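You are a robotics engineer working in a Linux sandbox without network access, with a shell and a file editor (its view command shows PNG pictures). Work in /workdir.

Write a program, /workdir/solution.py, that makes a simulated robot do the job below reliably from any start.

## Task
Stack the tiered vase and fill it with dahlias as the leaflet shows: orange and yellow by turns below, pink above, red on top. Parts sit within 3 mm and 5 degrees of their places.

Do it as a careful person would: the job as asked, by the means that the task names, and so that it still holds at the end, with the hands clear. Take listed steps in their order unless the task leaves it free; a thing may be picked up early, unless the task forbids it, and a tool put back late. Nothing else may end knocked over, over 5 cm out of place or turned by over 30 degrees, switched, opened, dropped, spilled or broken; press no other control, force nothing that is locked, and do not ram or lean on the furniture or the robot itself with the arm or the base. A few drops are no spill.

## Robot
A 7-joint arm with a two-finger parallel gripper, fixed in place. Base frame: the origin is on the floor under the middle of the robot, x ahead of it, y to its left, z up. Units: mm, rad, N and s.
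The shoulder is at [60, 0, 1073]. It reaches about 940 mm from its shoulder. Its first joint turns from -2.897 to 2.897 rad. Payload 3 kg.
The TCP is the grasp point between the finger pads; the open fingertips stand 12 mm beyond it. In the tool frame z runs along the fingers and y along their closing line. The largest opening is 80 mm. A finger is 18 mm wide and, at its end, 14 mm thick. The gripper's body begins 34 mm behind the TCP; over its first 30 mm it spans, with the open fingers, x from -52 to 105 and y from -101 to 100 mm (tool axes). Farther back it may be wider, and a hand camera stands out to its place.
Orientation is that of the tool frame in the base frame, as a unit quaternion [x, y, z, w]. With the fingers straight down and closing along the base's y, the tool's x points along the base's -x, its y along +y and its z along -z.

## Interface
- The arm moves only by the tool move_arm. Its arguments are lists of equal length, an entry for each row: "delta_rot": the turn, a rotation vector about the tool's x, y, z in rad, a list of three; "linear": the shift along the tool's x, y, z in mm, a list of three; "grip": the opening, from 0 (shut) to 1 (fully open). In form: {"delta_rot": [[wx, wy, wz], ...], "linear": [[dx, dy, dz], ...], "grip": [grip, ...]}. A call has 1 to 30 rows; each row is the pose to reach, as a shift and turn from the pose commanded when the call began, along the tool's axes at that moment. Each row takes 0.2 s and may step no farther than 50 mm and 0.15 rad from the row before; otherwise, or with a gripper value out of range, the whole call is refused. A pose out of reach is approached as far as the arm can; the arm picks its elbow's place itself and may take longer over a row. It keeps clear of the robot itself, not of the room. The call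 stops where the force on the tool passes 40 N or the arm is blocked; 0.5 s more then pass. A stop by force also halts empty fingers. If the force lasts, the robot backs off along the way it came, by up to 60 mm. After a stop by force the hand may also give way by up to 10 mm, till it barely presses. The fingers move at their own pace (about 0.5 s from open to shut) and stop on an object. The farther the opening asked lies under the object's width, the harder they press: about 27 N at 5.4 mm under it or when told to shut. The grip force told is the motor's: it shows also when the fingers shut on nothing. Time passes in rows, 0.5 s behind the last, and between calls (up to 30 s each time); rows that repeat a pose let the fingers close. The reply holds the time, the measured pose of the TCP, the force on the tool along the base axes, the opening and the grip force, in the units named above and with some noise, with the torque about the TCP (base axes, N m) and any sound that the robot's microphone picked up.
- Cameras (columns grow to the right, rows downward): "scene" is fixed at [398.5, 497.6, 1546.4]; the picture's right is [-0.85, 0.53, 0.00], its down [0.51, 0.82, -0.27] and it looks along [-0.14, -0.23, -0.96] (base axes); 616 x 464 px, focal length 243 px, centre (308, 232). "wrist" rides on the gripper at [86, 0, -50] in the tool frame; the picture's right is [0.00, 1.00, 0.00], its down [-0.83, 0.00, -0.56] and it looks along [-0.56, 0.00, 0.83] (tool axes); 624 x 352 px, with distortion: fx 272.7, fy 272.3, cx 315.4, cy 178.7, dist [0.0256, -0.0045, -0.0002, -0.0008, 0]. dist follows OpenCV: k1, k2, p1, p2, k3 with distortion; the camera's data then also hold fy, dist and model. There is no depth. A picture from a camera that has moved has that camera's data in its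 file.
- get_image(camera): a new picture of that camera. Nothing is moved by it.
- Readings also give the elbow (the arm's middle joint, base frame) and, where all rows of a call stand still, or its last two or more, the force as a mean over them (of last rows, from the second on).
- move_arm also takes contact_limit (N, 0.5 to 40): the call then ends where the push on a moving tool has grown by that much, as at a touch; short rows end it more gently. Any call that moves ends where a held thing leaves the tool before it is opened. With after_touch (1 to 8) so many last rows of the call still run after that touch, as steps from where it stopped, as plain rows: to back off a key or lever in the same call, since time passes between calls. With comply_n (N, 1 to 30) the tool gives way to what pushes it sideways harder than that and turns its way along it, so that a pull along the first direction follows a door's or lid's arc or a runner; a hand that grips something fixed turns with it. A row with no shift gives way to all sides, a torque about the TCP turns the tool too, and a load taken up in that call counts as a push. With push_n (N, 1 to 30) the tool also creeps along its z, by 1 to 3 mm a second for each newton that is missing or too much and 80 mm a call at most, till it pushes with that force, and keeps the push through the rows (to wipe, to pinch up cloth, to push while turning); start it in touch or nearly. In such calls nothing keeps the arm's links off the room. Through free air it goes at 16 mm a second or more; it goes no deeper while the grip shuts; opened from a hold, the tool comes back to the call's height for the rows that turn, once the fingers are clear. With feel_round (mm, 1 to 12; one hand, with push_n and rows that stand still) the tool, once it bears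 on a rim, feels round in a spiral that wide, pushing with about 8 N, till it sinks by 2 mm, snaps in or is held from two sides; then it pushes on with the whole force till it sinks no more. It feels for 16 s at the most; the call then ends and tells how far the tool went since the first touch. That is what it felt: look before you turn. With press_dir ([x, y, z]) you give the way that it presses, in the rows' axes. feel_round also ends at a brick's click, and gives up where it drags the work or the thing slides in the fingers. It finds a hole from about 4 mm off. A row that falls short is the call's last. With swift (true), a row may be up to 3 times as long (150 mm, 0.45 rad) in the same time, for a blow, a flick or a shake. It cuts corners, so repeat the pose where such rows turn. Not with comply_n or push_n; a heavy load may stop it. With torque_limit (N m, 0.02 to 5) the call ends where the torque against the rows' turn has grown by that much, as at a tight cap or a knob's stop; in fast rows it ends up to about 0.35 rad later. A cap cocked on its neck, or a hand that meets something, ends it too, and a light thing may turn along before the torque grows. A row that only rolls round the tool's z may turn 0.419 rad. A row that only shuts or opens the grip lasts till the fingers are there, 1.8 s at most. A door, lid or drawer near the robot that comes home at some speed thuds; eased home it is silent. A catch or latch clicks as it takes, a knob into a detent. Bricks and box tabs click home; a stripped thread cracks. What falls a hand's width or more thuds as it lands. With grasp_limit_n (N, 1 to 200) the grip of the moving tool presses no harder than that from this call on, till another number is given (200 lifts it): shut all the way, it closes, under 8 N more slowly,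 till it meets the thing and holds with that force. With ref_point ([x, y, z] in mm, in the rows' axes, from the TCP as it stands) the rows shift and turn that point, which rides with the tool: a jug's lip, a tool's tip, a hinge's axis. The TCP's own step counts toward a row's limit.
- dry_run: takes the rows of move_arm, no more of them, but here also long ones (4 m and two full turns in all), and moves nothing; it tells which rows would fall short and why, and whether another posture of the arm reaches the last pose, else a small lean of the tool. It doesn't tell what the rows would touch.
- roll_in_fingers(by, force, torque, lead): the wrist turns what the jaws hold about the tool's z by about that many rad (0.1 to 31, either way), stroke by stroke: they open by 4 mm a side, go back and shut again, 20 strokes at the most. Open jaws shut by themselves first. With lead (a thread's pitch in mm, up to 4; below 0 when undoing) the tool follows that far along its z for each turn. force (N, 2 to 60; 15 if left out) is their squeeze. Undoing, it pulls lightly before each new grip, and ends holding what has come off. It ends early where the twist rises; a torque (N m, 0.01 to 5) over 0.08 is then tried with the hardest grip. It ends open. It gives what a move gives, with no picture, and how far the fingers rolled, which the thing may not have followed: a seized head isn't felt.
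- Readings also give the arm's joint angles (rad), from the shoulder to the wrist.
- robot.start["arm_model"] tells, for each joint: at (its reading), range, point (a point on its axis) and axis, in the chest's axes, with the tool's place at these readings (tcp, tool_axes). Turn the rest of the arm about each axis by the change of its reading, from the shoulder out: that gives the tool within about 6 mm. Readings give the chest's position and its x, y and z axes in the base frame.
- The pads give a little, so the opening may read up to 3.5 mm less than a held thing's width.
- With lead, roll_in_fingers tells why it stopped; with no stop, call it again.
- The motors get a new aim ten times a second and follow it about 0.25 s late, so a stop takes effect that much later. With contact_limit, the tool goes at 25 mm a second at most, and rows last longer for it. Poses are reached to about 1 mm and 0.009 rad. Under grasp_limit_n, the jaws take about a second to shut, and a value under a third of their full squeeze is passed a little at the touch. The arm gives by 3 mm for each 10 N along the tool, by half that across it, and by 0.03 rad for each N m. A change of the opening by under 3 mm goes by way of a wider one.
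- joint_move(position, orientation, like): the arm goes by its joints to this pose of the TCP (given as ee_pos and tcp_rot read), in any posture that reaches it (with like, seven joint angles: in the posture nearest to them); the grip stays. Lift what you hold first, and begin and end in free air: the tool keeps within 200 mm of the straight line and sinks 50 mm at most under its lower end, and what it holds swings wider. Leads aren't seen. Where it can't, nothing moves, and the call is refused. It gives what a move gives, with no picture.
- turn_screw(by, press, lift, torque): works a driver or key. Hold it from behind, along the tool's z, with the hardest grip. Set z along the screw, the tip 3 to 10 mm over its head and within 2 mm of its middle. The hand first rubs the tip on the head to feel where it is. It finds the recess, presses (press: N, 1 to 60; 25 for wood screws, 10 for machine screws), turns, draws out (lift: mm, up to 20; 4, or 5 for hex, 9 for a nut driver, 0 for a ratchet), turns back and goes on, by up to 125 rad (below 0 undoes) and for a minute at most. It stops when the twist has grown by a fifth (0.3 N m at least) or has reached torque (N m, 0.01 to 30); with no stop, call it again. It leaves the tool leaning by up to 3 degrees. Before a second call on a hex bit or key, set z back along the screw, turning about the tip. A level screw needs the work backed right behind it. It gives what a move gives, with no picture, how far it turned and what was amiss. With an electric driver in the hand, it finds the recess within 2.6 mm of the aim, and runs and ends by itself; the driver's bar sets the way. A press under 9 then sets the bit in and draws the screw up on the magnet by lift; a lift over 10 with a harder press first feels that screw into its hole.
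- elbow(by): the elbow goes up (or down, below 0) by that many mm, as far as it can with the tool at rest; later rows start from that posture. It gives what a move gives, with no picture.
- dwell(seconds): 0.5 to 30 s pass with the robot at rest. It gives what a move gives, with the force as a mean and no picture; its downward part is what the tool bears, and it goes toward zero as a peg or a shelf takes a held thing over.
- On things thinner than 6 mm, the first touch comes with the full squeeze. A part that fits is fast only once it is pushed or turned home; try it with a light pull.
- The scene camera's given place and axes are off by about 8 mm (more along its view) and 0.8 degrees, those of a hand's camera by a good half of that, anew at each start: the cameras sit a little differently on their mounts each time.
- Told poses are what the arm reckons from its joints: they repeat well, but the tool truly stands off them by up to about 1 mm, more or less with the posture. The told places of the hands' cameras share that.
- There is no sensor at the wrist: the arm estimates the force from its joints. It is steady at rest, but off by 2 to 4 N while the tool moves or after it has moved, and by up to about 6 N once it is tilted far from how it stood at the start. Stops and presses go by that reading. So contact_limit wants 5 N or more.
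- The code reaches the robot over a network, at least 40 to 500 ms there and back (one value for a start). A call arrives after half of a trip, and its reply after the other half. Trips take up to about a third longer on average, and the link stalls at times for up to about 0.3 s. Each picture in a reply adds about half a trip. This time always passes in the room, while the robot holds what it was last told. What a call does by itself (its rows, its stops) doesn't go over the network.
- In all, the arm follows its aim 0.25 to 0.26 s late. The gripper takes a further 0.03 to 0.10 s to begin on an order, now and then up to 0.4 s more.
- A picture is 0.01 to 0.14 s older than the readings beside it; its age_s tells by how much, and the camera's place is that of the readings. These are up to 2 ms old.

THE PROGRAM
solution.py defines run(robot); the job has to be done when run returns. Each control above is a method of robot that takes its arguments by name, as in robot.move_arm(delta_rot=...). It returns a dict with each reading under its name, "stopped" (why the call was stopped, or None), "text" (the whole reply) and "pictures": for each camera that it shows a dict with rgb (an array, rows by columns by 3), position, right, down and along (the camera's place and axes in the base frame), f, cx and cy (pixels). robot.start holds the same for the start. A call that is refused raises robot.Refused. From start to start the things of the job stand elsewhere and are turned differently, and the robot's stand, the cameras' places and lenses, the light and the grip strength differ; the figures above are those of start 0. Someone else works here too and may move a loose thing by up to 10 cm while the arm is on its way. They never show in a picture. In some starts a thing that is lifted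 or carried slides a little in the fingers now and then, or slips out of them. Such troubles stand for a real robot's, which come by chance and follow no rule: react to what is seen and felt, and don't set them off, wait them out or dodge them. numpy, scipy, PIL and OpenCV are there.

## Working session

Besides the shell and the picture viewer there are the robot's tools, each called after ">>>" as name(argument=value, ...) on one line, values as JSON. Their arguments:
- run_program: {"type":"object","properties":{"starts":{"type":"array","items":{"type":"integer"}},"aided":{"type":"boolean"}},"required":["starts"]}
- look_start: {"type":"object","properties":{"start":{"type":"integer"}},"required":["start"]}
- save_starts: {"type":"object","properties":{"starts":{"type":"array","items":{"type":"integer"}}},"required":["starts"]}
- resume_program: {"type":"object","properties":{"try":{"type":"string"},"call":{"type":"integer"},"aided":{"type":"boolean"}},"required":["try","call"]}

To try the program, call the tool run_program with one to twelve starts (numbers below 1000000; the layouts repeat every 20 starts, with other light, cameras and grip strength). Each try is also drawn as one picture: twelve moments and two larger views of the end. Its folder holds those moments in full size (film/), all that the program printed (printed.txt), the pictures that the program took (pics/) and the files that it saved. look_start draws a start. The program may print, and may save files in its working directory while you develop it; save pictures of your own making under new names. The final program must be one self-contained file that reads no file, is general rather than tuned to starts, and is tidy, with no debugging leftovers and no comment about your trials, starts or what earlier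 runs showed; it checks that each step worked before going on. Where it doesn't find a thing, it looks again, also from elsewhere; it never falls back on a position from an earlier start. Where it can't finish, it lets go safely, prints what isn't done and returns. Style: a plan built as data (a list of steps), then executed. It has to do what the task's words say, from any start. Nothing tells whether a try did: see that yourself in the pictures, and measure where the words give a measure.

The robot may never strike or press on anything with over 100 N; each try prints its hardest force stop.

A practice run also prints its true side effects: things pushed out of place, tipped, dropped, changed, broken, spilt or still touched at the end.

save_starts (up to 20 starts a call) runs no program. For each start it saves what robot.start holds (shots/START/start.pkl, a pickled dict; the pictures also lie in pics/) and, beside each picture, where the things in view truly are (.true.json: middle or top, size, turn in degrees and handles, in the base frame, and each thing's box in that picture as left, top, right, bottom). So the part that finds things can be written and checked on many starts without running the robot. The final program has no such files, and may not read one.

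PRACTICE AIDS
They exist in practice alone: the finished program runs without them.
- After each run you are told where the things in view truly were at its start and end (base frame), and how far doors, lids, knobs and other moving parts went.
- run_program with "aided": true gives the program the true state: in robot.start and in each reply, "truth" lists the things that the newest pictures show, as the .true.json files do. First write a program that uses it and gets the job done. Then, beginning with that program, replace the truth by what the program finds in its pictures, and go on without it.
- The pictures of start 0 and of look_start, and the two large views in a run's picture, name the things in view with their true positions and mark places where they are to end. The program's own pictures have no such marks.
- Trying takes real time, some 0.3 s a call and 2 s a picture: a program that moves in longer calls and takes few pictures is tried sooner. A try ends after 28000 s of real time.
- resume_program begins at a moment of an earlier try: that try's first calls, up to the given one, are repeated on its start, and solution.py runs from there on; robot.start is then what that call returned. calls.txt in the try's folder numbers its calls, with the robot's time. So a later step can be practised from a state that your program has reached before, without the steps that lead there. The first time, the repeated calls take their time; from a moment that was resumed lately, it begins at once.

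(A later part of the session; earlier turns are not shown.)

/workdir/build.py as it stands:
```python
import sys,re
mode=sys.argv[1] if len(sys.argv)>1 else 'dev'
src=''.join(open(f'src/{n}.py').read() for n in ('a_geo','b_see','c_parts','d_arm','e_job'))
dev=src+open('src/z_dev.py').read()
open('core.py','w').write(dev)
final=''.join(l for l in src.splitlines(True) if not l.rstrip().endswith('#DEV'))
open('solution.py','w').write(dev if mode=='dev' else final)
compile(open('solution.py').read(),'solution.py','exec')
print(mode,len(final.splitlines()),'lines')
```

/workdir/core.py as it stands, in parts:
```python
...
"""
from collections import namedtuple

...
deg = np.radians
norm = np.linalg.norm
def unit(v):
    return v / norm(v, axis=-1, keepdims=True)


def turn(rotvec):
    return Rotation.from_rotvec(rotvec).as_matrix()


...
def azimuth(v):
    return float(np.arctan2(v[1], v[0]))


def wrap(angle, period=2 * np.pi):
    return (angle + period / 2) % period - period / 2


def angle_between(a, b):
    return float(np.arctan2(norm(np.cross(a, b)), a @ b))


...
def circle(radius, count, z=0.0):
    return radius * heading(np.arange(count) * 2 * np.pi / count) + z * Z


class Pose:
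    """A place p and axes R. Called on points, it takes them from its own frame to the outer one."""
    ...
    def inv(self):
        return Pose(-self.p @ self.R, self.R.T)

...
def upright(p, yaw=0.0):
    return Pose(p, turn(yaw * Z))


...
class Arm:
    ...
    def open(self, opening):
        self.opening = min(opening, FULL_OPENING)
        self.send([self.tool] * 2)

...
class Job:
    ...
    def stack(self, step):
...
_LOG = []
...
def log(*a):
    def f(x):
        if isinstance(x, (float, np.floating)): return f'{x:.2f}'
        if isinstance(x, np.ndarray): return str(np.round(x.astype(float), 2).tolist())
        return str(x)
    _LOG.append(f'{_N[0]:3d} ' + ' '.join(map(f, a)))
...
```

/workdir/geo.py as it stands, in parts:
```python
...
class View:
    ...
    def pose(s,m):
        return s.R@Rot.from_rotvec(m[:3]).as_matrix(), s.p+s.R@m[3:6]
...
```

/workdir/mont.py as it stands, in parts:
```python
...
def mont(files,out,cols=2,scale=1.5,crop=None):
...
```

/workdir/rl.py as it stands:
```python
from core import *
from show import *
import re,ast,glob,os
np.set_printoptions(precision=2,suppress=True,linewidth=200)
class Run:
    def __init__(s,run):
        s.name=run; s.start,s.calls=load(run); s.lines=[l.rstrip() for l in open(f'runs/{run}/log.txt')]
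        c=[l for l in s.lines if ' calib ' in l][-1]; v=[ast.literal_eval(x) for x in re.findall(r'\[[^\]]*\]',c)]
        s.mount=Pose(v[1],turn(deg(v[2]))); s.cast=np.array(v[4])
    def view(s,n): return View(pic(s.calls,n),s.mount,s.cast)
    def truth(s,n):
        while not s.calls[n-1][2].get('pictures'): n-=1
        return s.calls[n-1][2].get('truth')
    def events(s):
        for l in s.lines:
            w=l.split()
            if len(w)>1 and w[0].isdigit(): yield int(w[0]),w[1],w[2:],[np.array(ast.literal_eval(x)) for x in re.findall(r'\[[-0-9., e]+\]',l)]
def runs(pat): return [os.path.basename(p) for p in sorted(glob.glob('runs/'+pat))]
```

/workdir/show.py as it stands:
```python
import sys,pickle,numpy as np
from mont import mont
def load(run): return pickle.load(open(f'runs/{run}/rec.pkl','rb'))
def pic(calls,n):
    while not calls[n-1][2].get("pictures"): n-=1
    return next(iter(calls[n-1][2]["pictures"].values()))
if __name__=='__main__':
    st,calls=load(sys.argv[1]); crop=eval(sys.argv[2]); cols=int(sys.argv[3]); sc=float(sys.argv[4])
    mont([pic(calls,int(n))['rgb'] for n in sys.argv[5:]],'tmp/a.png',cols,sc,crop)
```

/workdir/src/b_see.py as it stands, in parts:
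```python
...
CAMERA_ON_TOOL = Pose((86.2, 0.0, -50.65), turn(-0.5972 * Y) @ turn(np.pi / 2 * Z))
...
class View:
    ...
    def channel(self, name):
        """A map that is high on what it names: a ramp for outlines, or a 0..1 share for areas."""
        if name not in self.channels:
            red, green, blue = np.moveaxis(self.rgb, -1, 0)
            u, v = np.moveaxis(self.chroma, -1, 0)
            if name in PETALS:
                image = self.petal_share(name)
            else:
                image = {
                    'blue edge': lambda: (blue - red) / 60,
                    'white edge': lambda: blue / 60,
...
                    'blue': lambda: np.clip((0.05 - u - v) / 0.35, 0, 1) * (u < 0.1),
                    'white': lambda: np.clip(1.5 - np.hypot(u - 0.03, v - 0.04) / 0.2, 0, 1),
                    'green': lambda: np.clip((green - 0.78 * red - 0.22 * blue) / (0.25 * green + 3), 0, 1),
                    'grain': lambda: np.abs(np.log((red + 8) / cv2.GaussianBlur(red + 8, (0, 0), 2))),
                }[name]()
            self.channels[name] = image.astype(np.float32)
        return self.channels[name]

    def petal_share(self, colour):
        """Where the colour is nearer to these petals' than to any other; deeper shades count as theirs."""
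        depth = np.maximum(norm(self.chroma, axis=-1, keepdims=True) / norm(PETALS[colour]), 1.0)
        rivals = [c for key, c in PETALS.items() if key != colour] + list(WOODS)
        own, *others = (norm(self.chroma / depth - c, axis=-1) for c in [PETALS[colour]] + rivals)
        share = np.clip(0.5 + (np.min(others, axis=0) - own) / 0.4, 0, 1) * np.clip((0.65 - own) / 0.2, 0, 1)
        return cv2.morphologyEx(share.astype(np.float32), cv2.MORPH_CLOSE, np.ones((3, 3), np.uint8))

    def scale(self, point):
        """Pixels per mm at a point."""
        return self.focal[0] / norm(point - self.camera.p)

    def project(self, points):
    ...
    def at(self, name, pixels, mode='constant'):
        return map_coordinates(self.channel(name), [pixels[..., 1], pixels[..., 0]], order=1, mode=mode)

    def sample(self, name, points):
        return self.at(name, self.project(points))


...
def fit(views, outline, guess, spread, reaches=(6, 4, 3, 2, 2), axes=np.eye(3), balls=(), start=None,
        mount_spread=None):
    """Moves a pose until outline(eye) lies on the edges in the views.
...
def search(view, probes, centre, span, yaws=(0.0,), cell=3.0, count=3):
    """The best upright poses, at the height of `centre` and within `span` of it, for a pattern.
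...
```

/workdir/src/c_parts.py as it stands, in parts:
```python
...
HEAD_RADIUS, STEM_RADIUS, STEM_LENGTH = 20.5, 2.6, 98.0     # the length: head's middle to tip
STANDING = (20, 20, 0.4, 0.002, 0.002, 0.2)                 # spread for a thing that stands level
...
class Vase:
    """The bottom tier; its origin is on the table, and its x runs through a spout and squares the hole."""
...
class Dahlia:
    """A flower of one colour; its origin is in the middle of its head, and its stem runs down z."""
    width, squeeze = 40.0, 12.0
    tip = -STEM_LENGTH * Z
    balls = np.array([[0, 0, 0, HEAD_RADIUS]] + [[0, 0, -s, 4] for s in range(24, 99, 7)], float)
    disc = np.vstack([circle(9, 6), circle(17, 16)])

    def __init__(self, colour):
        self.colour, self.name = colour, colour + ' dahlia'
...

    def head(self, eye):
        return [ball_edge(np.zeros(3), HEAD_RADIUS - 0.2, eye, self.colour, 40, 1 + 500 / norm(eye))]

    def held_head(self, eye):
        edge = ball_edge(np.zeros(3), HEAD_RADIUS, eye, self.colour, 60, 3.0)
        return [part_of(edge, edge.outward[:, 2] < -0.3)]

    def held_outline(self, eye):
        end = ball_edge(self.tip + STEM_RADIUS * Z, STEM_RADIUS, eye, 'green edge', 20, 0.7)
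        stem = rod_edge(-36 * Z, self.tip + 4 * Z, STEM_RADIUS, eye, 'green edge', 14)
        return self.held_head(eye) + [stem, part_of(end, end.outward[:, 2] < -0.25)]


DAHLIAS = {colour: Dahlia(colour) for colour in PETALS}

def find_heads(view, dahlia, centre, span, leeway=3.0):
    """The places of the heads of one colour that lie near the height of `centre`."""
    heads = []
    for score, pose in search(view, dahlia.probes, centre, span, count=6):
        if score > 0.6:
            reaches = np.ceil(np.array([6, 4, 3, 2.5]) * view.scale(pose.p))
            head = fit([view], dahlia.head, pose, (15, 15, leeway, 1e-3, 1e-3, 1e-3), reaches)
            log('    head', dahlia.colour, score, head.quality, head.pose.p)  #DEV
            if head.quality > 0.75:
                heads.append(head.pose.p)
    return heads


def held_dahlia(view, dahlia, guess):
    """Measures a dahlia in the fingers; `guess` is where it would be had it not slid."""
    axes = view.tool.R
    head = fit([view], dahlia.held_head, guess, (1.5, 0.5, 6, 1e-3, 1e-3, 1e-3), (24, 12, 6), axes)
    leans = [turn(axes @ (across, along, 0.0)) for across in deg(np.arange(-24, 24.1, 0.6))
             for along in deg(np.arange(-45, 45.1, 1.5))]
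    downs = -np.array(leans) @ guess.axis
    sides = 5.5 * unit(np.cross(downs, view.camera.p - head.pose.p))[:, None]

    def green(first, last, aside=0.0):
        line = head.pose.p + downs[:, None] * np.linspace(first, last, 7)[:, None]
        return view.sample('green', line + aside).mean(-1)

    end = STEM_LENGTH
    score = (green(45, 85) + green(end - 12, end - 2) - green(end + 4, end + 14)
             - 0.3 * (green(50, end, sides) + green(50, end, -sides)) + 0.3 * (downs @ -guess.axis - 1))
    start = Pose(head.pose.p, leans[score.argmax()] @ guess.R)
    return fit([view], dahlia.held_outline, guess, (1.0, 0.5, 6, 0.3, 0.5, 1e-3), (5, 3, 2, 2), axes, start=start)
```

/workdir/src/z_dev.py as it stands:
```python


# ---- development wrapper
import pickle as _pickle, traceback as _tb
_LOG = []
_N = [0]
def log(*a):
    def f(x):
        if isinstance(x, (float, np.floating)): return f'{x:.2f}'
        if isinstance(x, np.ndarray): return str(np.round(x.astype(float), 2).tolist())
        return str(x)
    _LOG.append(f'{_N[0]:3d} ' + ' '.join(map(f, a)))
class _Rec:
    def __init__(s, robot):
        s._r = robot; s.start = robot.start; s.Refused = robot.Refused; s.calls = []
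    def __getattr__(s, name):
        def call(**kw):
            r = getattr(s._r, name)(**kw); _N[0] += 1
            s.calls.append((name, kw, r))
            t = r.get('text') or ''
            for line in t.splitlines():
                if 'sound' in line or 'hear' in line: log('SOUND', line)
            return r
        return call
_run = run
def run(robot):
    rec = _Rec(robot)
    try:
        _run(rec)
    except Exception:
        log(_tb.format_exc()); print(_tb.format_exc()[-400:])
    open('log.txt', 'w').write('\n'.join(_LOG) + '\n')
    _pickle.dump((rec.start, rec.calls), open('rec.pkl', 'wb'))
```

View /workdir/tmp/a.png

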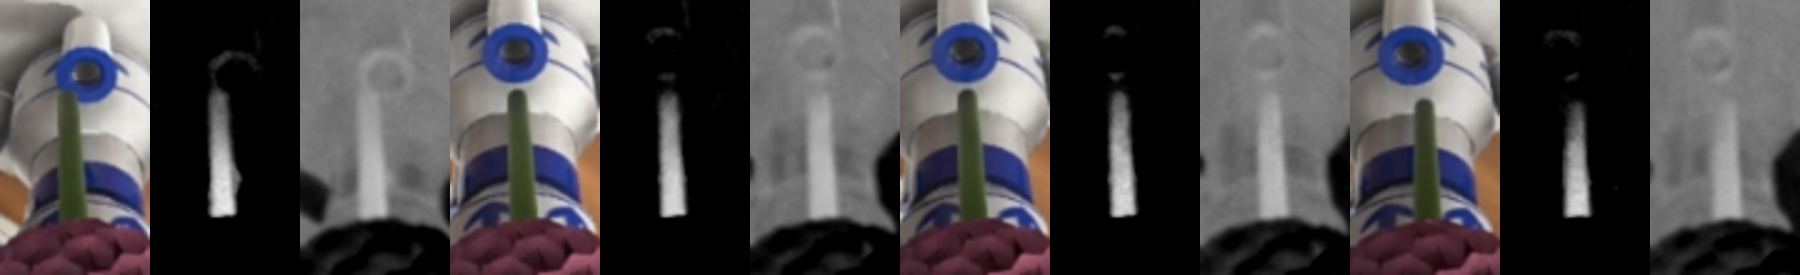

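```bash
cd /workdir && python - <<'EOF'
s=open('src/b_see.py').read()
s=s.replace("""                    'green edge': lambda: (green - 0.8 * red - 0.2 * blue) / 35,
""","")
s=s.replace("'green': lambda: np.clip((green - 0.78 * red - 0.22 * blue) / (0.25 * green + 3), 0, 1),","'green': lambda: np.clip((green - 0.62 * red - 0.38 * blue) / (0.3 * green + 3) - 0.1, 0, 1),")
s=s.replace('''    def petal_share(self, colour):''','''    def from_tool(self):
        """The same view with the tool frame in place of the base frame."""
        view = copy.copy(self)
        view.tool, view.told, view.camera = Pose(), CAMERA_ON_TOOL, self.tool.inv() @ self.camera
        return view

    def petal_share(self, colour):''')
s=s.replace("'grain': lambda: np.abs(np.log((red + 8) / cv2.GaussianBlur(red + 8, (0, 0), 2))),","'grain': lambda: np.log((red + 8) / cv2.GaussianBlur(red + 8, (0, 0), 2)),")
open('src/b_see.py','w').write(s)
s=open('src/a_geo.py').read()
s=s.replace("from collections import namedtuple","import copy\nfrom collections import namedtuple")
open('src/a_geo.py','w').write(s)
s=open('src/c_parts.py').read()
s=s.replace("'green edge'","'green'")
s=s.replace("""    disc = np.vstack([circle(9, 6), circle(17, 16)])

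""","\n").replace("""        self.probes = [(self.disc, colour, 1.0), (circle(28, 16), colour, -0.8)]
""","")
i=s.index("def find_heads(")
s=s[:i]+'''def find_heads(view, dahlia, centre, span, leeway=3.0):
    """The places of the heads of one colour that lie near the height of `centre`."""
    ticks = np.arange(-span, span + 1, 2.5)
    spots = (centre + ticks[:, None, None] * X + ticks[None, :, None] * Y).reshape(-1, 3)
    spots = spots[view.sample(dahlia.colour, spots) > 0.3]
    toward = unit(view.camera.p - spots)
    across = unit(np.cross(toward, view.camera.R[:, 0]))
    facing_axes = np.stack([across, np.cross(toward, across), toward], 1)

    def share(radius, count):
        return view.sample(dahlia.colour, spots[:, None] + circle(radius, count) @ facing_axes).mean(-1)

    scores = 0.3 * share(9, 6) + 0.7 * share(17, 14) - 0.8 * share(25, 14)
    heads = []
    while len(scores) and scores.max() > 0.55:
        spot = spots[scores.argmax()]
        log('    head', dahlia.colour, scores.max(), spot)  #DEV
        scores[norm(spots - spot, axis=-1) < 25] = 0
        reaches = np.ceil(np.array([6, 4, 3, 2.5]) * view.scale(spot))
        head = fit([view], dahlia.head, Pose(spot), (15, 15, leeway, 1e-3, 1e-3, 1e-3), reaches)
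        log('        ', head.quality, head.pose.p)  #DEV
        if head.quality > 0.7:
            heads.append(head.pose.p)
    return heads


def same_hold(before, now):
    """Whether the petals of a held dahlia lie alike in two views."""
    column, row = np.rint(now.project(now.tool(12 * X + 4 * Z))).astype(int)
    for left in (column - 36, column):
        patch = before.channel('grain')[row - 28:row + 28, left:left + 36]
        match = cv2.matchTemplate(now.channel('grain')[row - 29:row + 29, left - 1:left + 37], patch,
                                  cv2.TM_CCOEFF_NORMED)
        lines = np.array([match[1], match[:, 1]])
        shift = 0.5 * (lines[:, 0] - lines[:, 2]) / np.minimum(lines @ (1, -2, 1), -1e-6)
        log('    same', match[1, 1], shift)  #DEV
        if match[1, 1] < 0.55 or np.abs(shift).max() > 0.45:
            return False
    return True


def held_dahlia(views, dahlia, guess):
    """Measures a dahlia in the tool frame, from views in which it has not moved in the fingers."""
    views = [view.from_tool() for view in views]
    head = fit(views, dahlia.held_head, guess, (1.0, 0.5, 6, 1e-3, 1e-3, 1e-3), (24, 12, 6)).pose.p
    grid = np.meshgrid(deg(np.arange(-24, 24.1, 0.6)), deg(np.arange(-45, 45.1, 1.0)), 0.0)
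    leans = turn(np.stack(grid, -1).reshape(-1, 3))
    downs = -leans @ guess.axis
    sides = 5.5 * unit(np.cross(downs, views[0].camera.p - head))[:, None]

    def green(first, last, aside=0.0):
        pixels = views[0].project(head + downs[:, None] * np.linspace(first, last, 6)[:, None] + aside)
        return np.mean([view.at('green', pixels).mean(-1) for view in views], axis=0)

    end = STEM_LENGTH
    score = (green(40, 85) + green(end - 9, end - 2) - green(end + 3, end + 10)
             - 0.3 * (green(50, end, sides) + green(50, end, -sides)) + 1.5 * (downs @ -guess.axis - 1))
    start = Pose(head, leans[score.argmax()] @ guess.R)
    return fit(views, dahlia.held_outline, guess, (0.7, 0.5, 6, 0.3, 0.5, 1e-3), (4, 3, 2, 2), start=start)

'''
open('src/c_parts.py','w').write(s)
EOF
python build.py; cat > t8.py <<'EOF'
from rl import *
import core
R=[];S=[];E=[]
for run in runs(sys.argv[1]):
    r=Run(run); L=[]; k=None
    def flush():
        if len(L)>1:
            T=np.array([l[1] for l in L]); d=np.ptp(T,axis=0); R.append(d)
            if d.max()>1.5: print(run,k.colour,[(l[0],l[1].round(1).tolist(),round(l[2],2),l[3]) for l in L])
    for n,what,w,a in r.events():
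        if what=='pick': flush(); L=[]; k=DAHLIAS.get(w[0]); guess=None; prev=None
        if what=='grip' and k: t=r.calls[n-1][2]; tool=Pose(t['ee_pos'],Rotation.from_quat(t['tcp_rot']).as_matrix()); guess=Pose(a[0]*(1,0,1),tool.R.T)
        if what=='held' and k:
            v=r.view(n); f=held_dahlia([v],k,guess); same=prev and same_hold(prev,v); prev=v
            L.append((n,f.pose(k.tip),f.quality,same))
            if same is not None: S.append(same)
            if same is False: print('  changed',run,n,core._LOG[-1])
            t=[t for t in r.truth(n) if t['name']==k.name]; c=v.tool(f.pose(-40*Z)); t=min(t,key=lambda t:norm(t['centre']-c))
            E.append(np.r_[(t['centre']-c)@v.tool.R,t['tilt']-np.degrees(angle_between(v.tool.R@f.pose.axis,Z))])
    flush()
print(np.percentile(R,[50,90,100],axis=0),np.mean(S)); print('err vs truth',np.mean(E,0),np.std(E,0))
M=np.array([[float(x) for x in re.findall(r'-?[0-9.]+',l.split('same')[1])] for l in core._LOG if 'same' in l]); print(np.percentile(abs(M),[1,10,50,90,99],axis=0))
EOF
python t8.py '009*'
```

```text
dev 984 lines
  changed 009_start1 251   0     same 0.55 [-0.03, -0.0]
  changed 009_start3 262   0     same 0.49 [-3.24, -2.03]
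009_start3 pink [(252, [-27.0, -4.3, 93.9], 0.96, None), (254, [-26.7, -4.1, 93.9], 0.91, True), (256, [-26.5, -4.1, 93.9], 0.91, True), (262, [-40.6, 35.5, 81.1], 0.52, False), (264, [-29.8, -2.4, 92.8], 0.91, True), (266, [-29.4, -2.4, 93.0], 0.85, True), (268, [-29.2, -2.4, 93.2], 0.87, True)]
[[ 0.53  0.16  0.1 ]
 [ 1.09  0.56  0.39]
 [14.1  39.81 12.81]] 0.9736842105263158
err vs truth [-0.46 -0.07  0.81 -0.12] [0.93 1.5  0.84 1.55]
[[0.55 0.   0.  ]
 [0.71 0.   0.01]
 [0.88 0.03 0.04]
 [0.96 0.13 0.13]
 [0.98 0.38 0.29]]
```

```bash
cd /workdir && python - <<'EOF'
s=open('src/c_parts.py').read()
s=s.replace("""    sides = 5.5 * unit(np.cross(downs, views[0].camera.p - head))[:, None]
""","""    side = unit(np.cross(downs, views[0].camera.p - head))[:, None]
""").replace("np.linspace(first, last, 6)[:, None] + aside)","np.linspace(first, last, 6)[:, None] + aside * side)")
s=s.replace("""    score = (green(40, 85) + green(end - 9, end - 2) - green(end + 3, end + 10)
             - 0.3 * (green(50, end, sides) + green(50, end, -sides)) + 1.5 * (downs @ -guess.axis - 1))
""","""    score = (green(34, 80, 1.5) + green(34, 80, -1.5) - 0.4 * (green(45, end, 5.5) + green(45, end, -5.5))
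             + green(end - 9, end - 2) - green(end + 3, end + 10) + 2 * (downs @ -guess.axis - 1))
""")
open('src/c_parts.py','w').write(s)
EOF
python build.py; python t8.py '009*' | head -7; cat > t11.py <<'EOF'
from rl import *
ims=[]
for run in runs('009*'):
    r=Run(run)
    for n,what,w,a in r.events():
        if what=='calib': vase=upright(a[0],deg(float(w[4])))
        if what=='revase' and float(w[0])<.65:
            v=r.view(n); pk=search(v,Vase.probes,vase.p,150,Vase.yaws)
            print(run,n,w[0],[(round(s,2),(p.p-vase.p).round()[:2].tolist(),round(np.degrees(wrap(azimuth(p.R[:,0])-azimuth(vase.R[:,0]),deg(60))))) for s,p in pk], fit([v],Vase.outline,vase,STANDING).quality)
            ims.append(np.hstack([v.rgb[20:250,200:430],np.dstack([v.channel('blue')*255,v.channel('white')*255,v.channel('blue')*255])[20:250,200:430]]).clip(0,255).astype(np.uint8))
mont(ims,'tmp/a.png',3,1.3)
EOF
python t11.py
```

```text
dev 984 lines
  changed 009_start1 251   0     same 0.55 [-0.03, -0.0]
  changed 009_start3 262   0     same 0.49 [-3.24, -2.03]
009_start3 pink [(252, [-27.0, -4.3, 93.9], 0.96, None), (254, [-26.7, -4.1, 93.9], 0.91, True), (256, [-26.5, -4.1, 93.9], 0.91, True), (262, [-29.0, -2.4, 92.9], 0.8, False), (264, [-29.7, -2.5, 92.8], 0.87, True), (266, [-29.6, -2.2, 92.9], 0.83, True), (268, [-29.2, -2.4, 93.2], 0.89, True)]
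[[0.53 0.16 0.11]
 [1.11 0.59 0.39]
 [3.17 2.09 1.11]] 0.9736842105263158
err vs truth [-0.49  0.05  0.78  0.01] [0.82 0.58 0.71 0.43]
009_start0 274 0.61 [(1.13, [0.0, 6.0], 1), (0.76, [18.0, -15.0], -7), (0.69, [-21.0, -12.0], -15)] 0.610236220472441
009_start0 289 0.24 [(1.15, [0.0, 3.0], -7), (0.74, [21.0, -15.0], -7), (0.69, [-27.0, -6.0], -23)] 0.5905511811023622
009_start1 169 0.32 [(1.42, [3.0, 0.0], -7), (0.62, [-24.0, 9.0], -19), (0.62, [6.0, -27.0], 21)] 0.8622047244094488
009_start4 298 0.21 [(1.27, [-3.0, -3.0], 0), (0.62, [-24.0, -21.0], -28), (0.61, [24.0, -9.0], 12)] 0.7109375
009_start5 83 0.29 [(1.39, [3.0, 6.0], 5), (0.93, [6.0, -21.0], 17), (0.62, [-21.0, -9.0], -3)] 0.90234375
```

View /workdir/tmp/a.png

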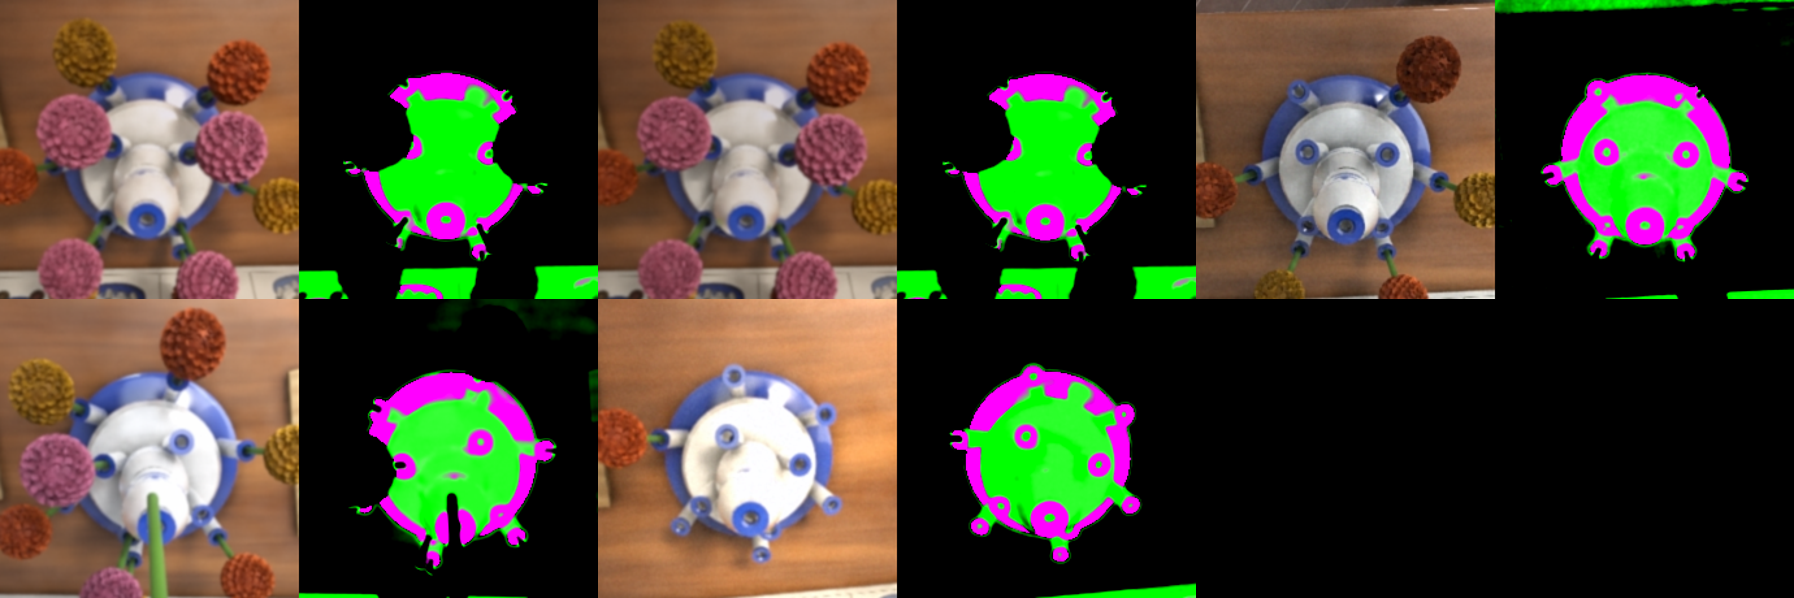

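```bash
cd /workdir; ls; ls runs; wc -l src/*; cat src/a_geo.py src/b_see.py
```

```text
build.py
core.py
ex1.py
ex2.py
ex3.py
ex4.py
fitmid.py
fitvase.py
geo.py
lib0.py
mont.py
pics
rl.py
runs
shots
show.py
solution.py
src
start0
stat1.py
t1.py
t10.py
t11.py
t2.py
t3.py
t4.py
t5.py
t6.py
t7.py
t8.py
t9.py
tmp
002_start1
003_start0
004_start0
005_start0
006_start0
007_start0
007_start1
007_start10
007_start13
007_start14
007_start16
007_start2
007_start4
007_start5
007_start6
008_start0
009_start0
009_start1
009_start2
009_start3
009_start4
009_start5
   91 src/a_geo.py
  228 src/b_see.py
  183 src/c_parts.py
  137 src/d_arm.py
  368 src/e_job.py
   33 src/z_dev.py
 1040 total
"""Stack the tiered vase and fill it with dahlias.

Every part is found by fitting its outline to pictures of the wrist camera, measured again in
the fingers, and steered into its hole by one picture that shows both the part and the hole.
Units are mm and rad.
"""
import copy
from collections import namedtuple

import cv2
import numpy as np
from scipy.ndimage import map_coordinates
from scipy.spatial.transform import Rotation

# ----------------------------------------------------------------------------- geometry

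X, Y, Z = np.eye(3)
deg = np.radians
norm = np.linalg.norm


def unit(v):
    return v / norm(v, axis=-1, keepdims=True)


def turn(rotvec):
    return Rotation.from_rotvec(rotvec).as_matrix()


def rotvec_of(R):
    return Rotation.from_matrix(R).as_rotvec()


def heading(angle):
    """Level unit vector(s) of an azimuth."""
    return np.stack([np.cos(angle), np.sin(angle), np.zeros_like(angle)], -1)


def azimuth(v):
    return float(np.arctan2(v[1], v[0]))


def wrap(angle, period=2 * np.pi):
    return (angle + period / 2) % period - period / 2


def angle_between(a, b):
    return float(np.arctan2(norm(np.cross(a, b)), a @ b))


def swing(a, b):
    """The shortest turn that takes direction a to direction b."""
    normal = np.cross(a, b)
    return turn(normal / max(norm(normal), 1e-12) * angle_between(a, b))


def circle(radius, count, z=0.0):
    return radius * heading(np.arange(count) * 2 * np.pi / count) + z * Z


class Pose:
    """A place p and axes R. Called on points, it takes them from its own frame to the outer one."""

    def __init__(self, p=(0, 0, 0), R=np.eye(3)):
        self.p, self.R = np.array(p, float), np.array(R, float)

    def __call__(self, points):
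        return np.asarray(points, float) @ self.R.T + self.p

    def __matmul__(self, other):
        return Pose(self(other.p), self.R @ other.R)

    def inv(self):
        return Pose(-self.p @ self.R, self.R.T)

    def shifted(self, by):
        return Pose(self.p + by, self.R)

    @property
    def axis(self):
        return self.R[:, 2]


def upright(p, yaw=0.0):
    return Pose(p, turn(yaw * Z))


def fingers_down(facing, pitch=0.0):
    """Tool axes with the camera looking toward the azimuth `facing`; pitch tips the fingers that way."""
    return turn(facing * Z) @ turn(-pitch * Y) @ np.diag([-1.0, 1.0, -1.0])


# ----------------------------------------------------------------------------- pictures

CAMERA_ON_TOOL = Pose((86.2, 0.0, -50.65), turn(-0.5972 * Y) @ turn(np.pi / 2 * Z))

# Colours as (log red/green, log green/blue) under white light.
PETALS = {'orange': (0.76, 0.52), 'yellow': (0.36, 1.02), 'pink': (0.60, -0.22), 'red': (0.97, 0.02)}
WOODS = ((0.30, 0.33), (0.18, 0.35), (0.0, 0.0), (0.25, 0.10))


class View:
    """A picture with its camera, corrected by the known mount error and colour cast."""

    def __init__(self, picture, mount=Pose(), cast=(0.0, 0.0)):
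        axes = np.array([picture['right'], picture['down'], picture['along']], float).T
        self.told = Pose(picture['position'], Rotation.from_matrix(axes).as_matrix())
        self.tool = self.told @ CAMERA_ON_TOOL.inv()
        self.camera = self.told @ mount
        self.focal = np.array([picture['f'], picture.get('fy', picture['f'])], float)
        self.centre = np.array([picture['cx'], picture['cy']], float)
        self.dist = np.array(picture.get('dist', np.zeros(5)), float)
        balance = np.exp([-cast[0], 0.0, cast[1]])
        self.rgb = cv2.GaussianBlur((picture['rgb'] * balance).astype(np.float32), (0, 0), 0.6)
        levels = np.log(cv2.GaussianBlur(self.rgb, (0, 0), 0.6) + 8)
        self.chroma = levels[..., :2] - levels[..., 1:]
        self.channels = {}

    def channel(self, name):
        """A map that is high on what it names: a ramp for outlines, or a 0..1 share for areas."""
        if name not in self.channels:
            red, green, blue = np.moveaxis(self.rgb, -1, 0)
            u, v = np.moveaxis(self.chroma, -1, 0)
            if name in PETALS:
                image = self.petal_share(name)
            else:
                image = {
                    'blue edge': lambda: (blue - red) / 60,
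                    'white edge': lambda: blue / 60,
                    'blue': lambda: np.clip((0.05 - u - v) / 0.35, 0, 1) * (u < 0.1),
                    'white': lambda: np.clip(1.5 - np.hypot(u - 0.03, v - 0.04) / 0.2, 0, 1),
                    'green': lambda: np.clip((green - 0.62 * red - 0.38 * blue) / (0.3 * green + 3) - 0.1, 0, 1),
                    'grain': lambda: np.log((red + 8) / cv2.GaussianBlur(red + 8, (0, 0), 2)),
                }[name]()
            self.channels[name] = image.astype(np.float32)
        return self.channels[name]

    def from_tool(self):
        """The same view with the tool frame in place of the base frame."""
        view = copy.copy(self)
        view.tool, view.told, view.camera = Pose(), CAMERA_ON_TOOL, self.tool.inv() @ self.camera
        return view

    def petal_share(self, colour):
        """Where the colour is nearer to these petals' than to any other; deeper shades count as theirs."""
        depth = np.maximum(norm(self.chroma, axis=-1, keepdims=True) / norm(PETALS[colour]), 1.0)
        rivals = [c for key, c in PETALS.items() if key != colour] + list(WOODS)
        own, *others = (norm(self.chroma / depth - c, axis=-1) for c in [PETALS[colour]] + rivals)
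        share = np.clip(0.5 + (np.min(others, axis=0) - own) / 0.4, 0, 1) * np.clip((0.65 - own) / 0.2, 0, 1)
        return cv2.morphologyEx(share.astype(np.float32), cv2.MORPH_CLOSE, np.ones((3, 3), np.uint8))

    def scale(self, point):
        """Pixels per mm at a point."""
        return self.focal[0] / norm(point - self.camera.p)

    def project(self, points):
        q = (points - self.camera.p) @ self.camera.R
        depth = np.maximum(q[..., 2], 1.0)
        x, y = np.clip(q[..., 0] / depth, -2, 2), np.clip(q[..., 1] / depth, -2, 2)
        k1, k2, p1, p2, _ = self.dist
        r2 = x * x + y * y
        gain = 1 + k1 * r2 + k2 * r2 * r2
        return np.stack([x * gain + 2 * p1 * x * y + p2 * (r2 + 2 * x * x),
                         y * gain + 2 * p2 * x * y + p1 * (r2 + 2 * y * y)], -1) * self.focal + self.centre

    def inside(self, pixels, margin=3):
        rows, columns = self.rgb.shape[:2]
        return ((pixels >= margin) & (pixels <= (columns - 1 - margin, rows - 1 - margin))).all(-1)

    def at(self, name, pixels, mode='constant'):
        return map_coordinates(self.channel(name), [pixels[..., 1], pixels[..., 0]], order=1, mode=mode)

    def sample(self, name, points):
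        return self.at(name, self.project(points))


# ----------------------------------------------------------------------------- outlines

# Points on an outline, the way along it, the way out of it, the channel that falls there, and
# how far (in pixels) a point's finding is trusted.
Edge = namedtuple('Edge', 'points along outward channel noise')
Fit = namedtuple('Fit', 'pose quality')


def ring_edge(seat, radius, eye, channel, count=24, depth=0.0, taper=0.0, noise=0.6):
    """Outline of a ring with its top face at the pose `seat`; with depth, of a short cone."""
    outward = circle(1.0, count) @ seat.R.T
    top = seat.p + radius * outward
    side_shows = ((depth * outward - taper * seat.axis) * (eye - top)).sum(-1) > 0
    points = top - side_shows[:, None] * (depth * seat.axis + taper * outward)
    return Edge(points, np.cross(seat.axis, outward), outward, channel, noise)


def rod_edge(start, end, radius, eye, channel, count=6, noise=0.8):
    along = unit(end - start)
    outward = np.repeat([[1.0], [-1.0]], count, 0) * unit(np.cross(along, eye - start))
    points = np.tile(np.linspace(start, end, count), (2, 1)) + radius * outward
    return Edge(points, np.tile(along, (2 * count, 1)), outward, channel, noise)


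def ball_edge(centre, radius, eye, channel, count, noise):
    distance = norm(eye - centre)
    toward = (eye - centre) / distance
    seat = Pose(centre + toward * radius ** 2 / distance, swing(Z, toward))
    return ring_edge(seat, radius * np.sqrt(max(1 - (radius / distance) ** 2, 0.01)), eye, channel,
                     count, noise=noise)


def part_of(edge, keep):
    return edge._replace(points=edge.points[keep], along=edge.along[keep], outward=edge.outward[keep])


def hidden(points, eye, balls):
    """Which points lie behind one of the balls (rows of x, y, z, radius)."""
    if not len(balls):
        return np.zeros(len(points), bool)
    rays, centres = points - eye, balls[:, :3] - eye
    length = norm(rays, axis=-1, keepdims=True)
    along = rays @ centres.T / length
    miss = (centres ** 2).sum(-1) - along ** 2
    return ((miss < balls[:, 3] ** 2) & (along < length - 0.5 * balls[:, 3])).any(-1)


def trace(view, edges, pose, reach, balls):
    """Looks across the outline for the picture's edges.

    Returns, for the points that should show: their places, their normals in the picture, how far
    along these the edge was found, whether it was found, and the noise.
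    """
    steps = np.arange(-reach - 1, reach + 1.01, 0.5)
    parts = []
    for edge in edges:
        points = pose(edge.points)
        pixels = view.project(points)
        tangent = view.project(points + 0.1 * edge.along @ pose.R.T) - pixels
        normal = unit(tangent[:, ::-1] * (1, -1) + 1e-9)
        outward = view.project(points + 0.1 * edge.outward @ pose.R.T) - pixels
        normal *= np.where((outward * normal).sum(-1, keepdims=True) < 0, -1, 1)
        profile = view.at(edge.channel, pixels[:, None] + normal[:, None] * steps[:, None], 'nearest')
        fall = profile[:, :-2] - profile[:, 2:]
        peak = np.clip((fall * (1 - 0.3 * (steps[1:-1] / reach) ** 2)).argmax(-1), 1, len(steps) - 4)
        before, best, after = (fall[np.arange(len(peak)), peak + k] for k in (-1, 0, 1))
        fine = 0.5 * (before - after) / np.minimum(before - 2 * best + after, -1e-6)
        found = (best > 0.07) & (np.abs(fine) < 1.5)
        offset = steps[1:-1][peak] + 0.5 * np.clip(fine, -1, 1)
        shows = view.inside(pixels) & ~hidden(points, view.camera.p, balls)
        parts.append([a[shows] for a in (points, normal, offset, found, np.full(len(peak), edge.noise))])
    return [np.concatenate(column) for column in zip(*parts)]


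def fit(views, outline, guess, spread, reaches=(6, 4, 3, 2, 2), axes=np.eye(3), balls=(), start=None,
        mount_spread=None):
    """Moves a pose until outline(eye) lies on the edges in the views.

    spread: how far the pose may be off the guess, as three shifts and three turns along `axes`.
    With mount_spread the camera's place on the tool is fitted too, and set in the views.
    The quality is the share of the outline that lies on an edge.
    """
    prior = 1 / np.r_[spread, mount_spread if mount_spread is not None else np.full(6, 1e-6)] ** 2
    pose, quality = start or guess, 0.0
    mount = views[0].told.inv() @ views[0].camera
    for reach in reaches:
        rows, offsets, noises, expected = [], [], [], 0
        for view in views:
            edges = outline(pose.inv()(view.camera.p))
            points, normal, offset, found, noise = trace(view, edges, pose, reach, balls)
            q = view.camera.inv()(points)
            slope = normal * view.focal / q[:, 2:]
            slope = np.c_[slope, -(slope * q[:, :2]).sum(-1) / q[:, 2]]
            pull = slope @ view.camera.R.T
            rows.append(np.c_[pull @ axes, np.cross(points - pose.p, pull) @ axes,
                              -slope, -np.cross(q, slope)][found])
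            offsets.append(offset[found])
            noises.append(noise[found])
            expected += len(found)
        J, offset, noise = map(np.concatenate, (rows, offsets, noises))
        state = np.r_[(pose.p - guess.p) @ axes, rotvec_of(pose.R @ guess.R.T) @ axes,
                      mount.p, rotvec_of(mount.R)]
        if mount_spread is None:
            state[6:] = 0
        step = np.zeros(12)
        for scale in (reach, reach / 2, reach / 4, reach / 5):
            miss = (offset - J @ step) / np.maximum(scale, 0.7 * noise)
            weight = 1 / noise ** 2 / (1 + miss ** 2) ** 1.5
            step = np.linalg.solve(J.T @ (J * weight[:, None]) + np.diag(prior),
                                   J.T @ (weight * offset) - prior * state)
        pose = Pose(pose.p + axes @ step[:3], turn(axes @ step[3:6]) @ pose.R)
        quality = (np.abs(offset - J @ step) < 0.7 + 0.5 * noise).sum() / max(expected, 20)
        if mount_spread is not None:
            mount = mount @ Pose(step[6:9], turn(step[9:]))
            for view in views:
                view.camera = view.told @ mount
    return Fit(pose, float(quality))


def search(view, probes, centre, span, yaws=(0.0,), cell=3.0, count=3):
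    """The best upright poses, at the height of `centre` and within `span` of it, for a pattern.

    probes: (points on the thing, channel, weight). Returns (score, pose) pairs, best first.
    """
    half = int(span / cell)
    margin = int(max(np.abs(points[:, :2]).max() for points, _, _ in probes) * 1.42 / cell) + 2
    ticks = np.arange(-half - margin, half + margin + 1) * cell
    plane = centre + ticks[:, None, None] * X + ticks[None, :, None] * Y
    scores = np.zeros((len(yaws), 2 * half + 1, 2 * half + 1), np.float32)
    for points, channel, weight in probes:
        layer = view.sample(channel, plane + points[0, 2] * Z) * (weight / len(points))
        for score, yaw in zip(scores, yaws):
            for i, j in np.rint((points @ turn(yaw * Z).T)[:, :2] / cell).astype(int) + margin:
                score += layer[i:i + 2 * half + 1, j:j + 2 * half + 1]
    best, which = scores.max(0), scores.argmax(0)
    peaks = []
    for _ in range(count):
        i, j = np.unravel_index(best.argmax(), best.shape)
        place = centre + cell * ((i - half) * X + (j - half) * Y)
        peaks.append((float(best[i, j]), upright(place, yaws[which[i, j]])))
        cv2.circle(best, (int(j), int(i)), int(28 / cell), -9.0, -1)
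    return peaks
```

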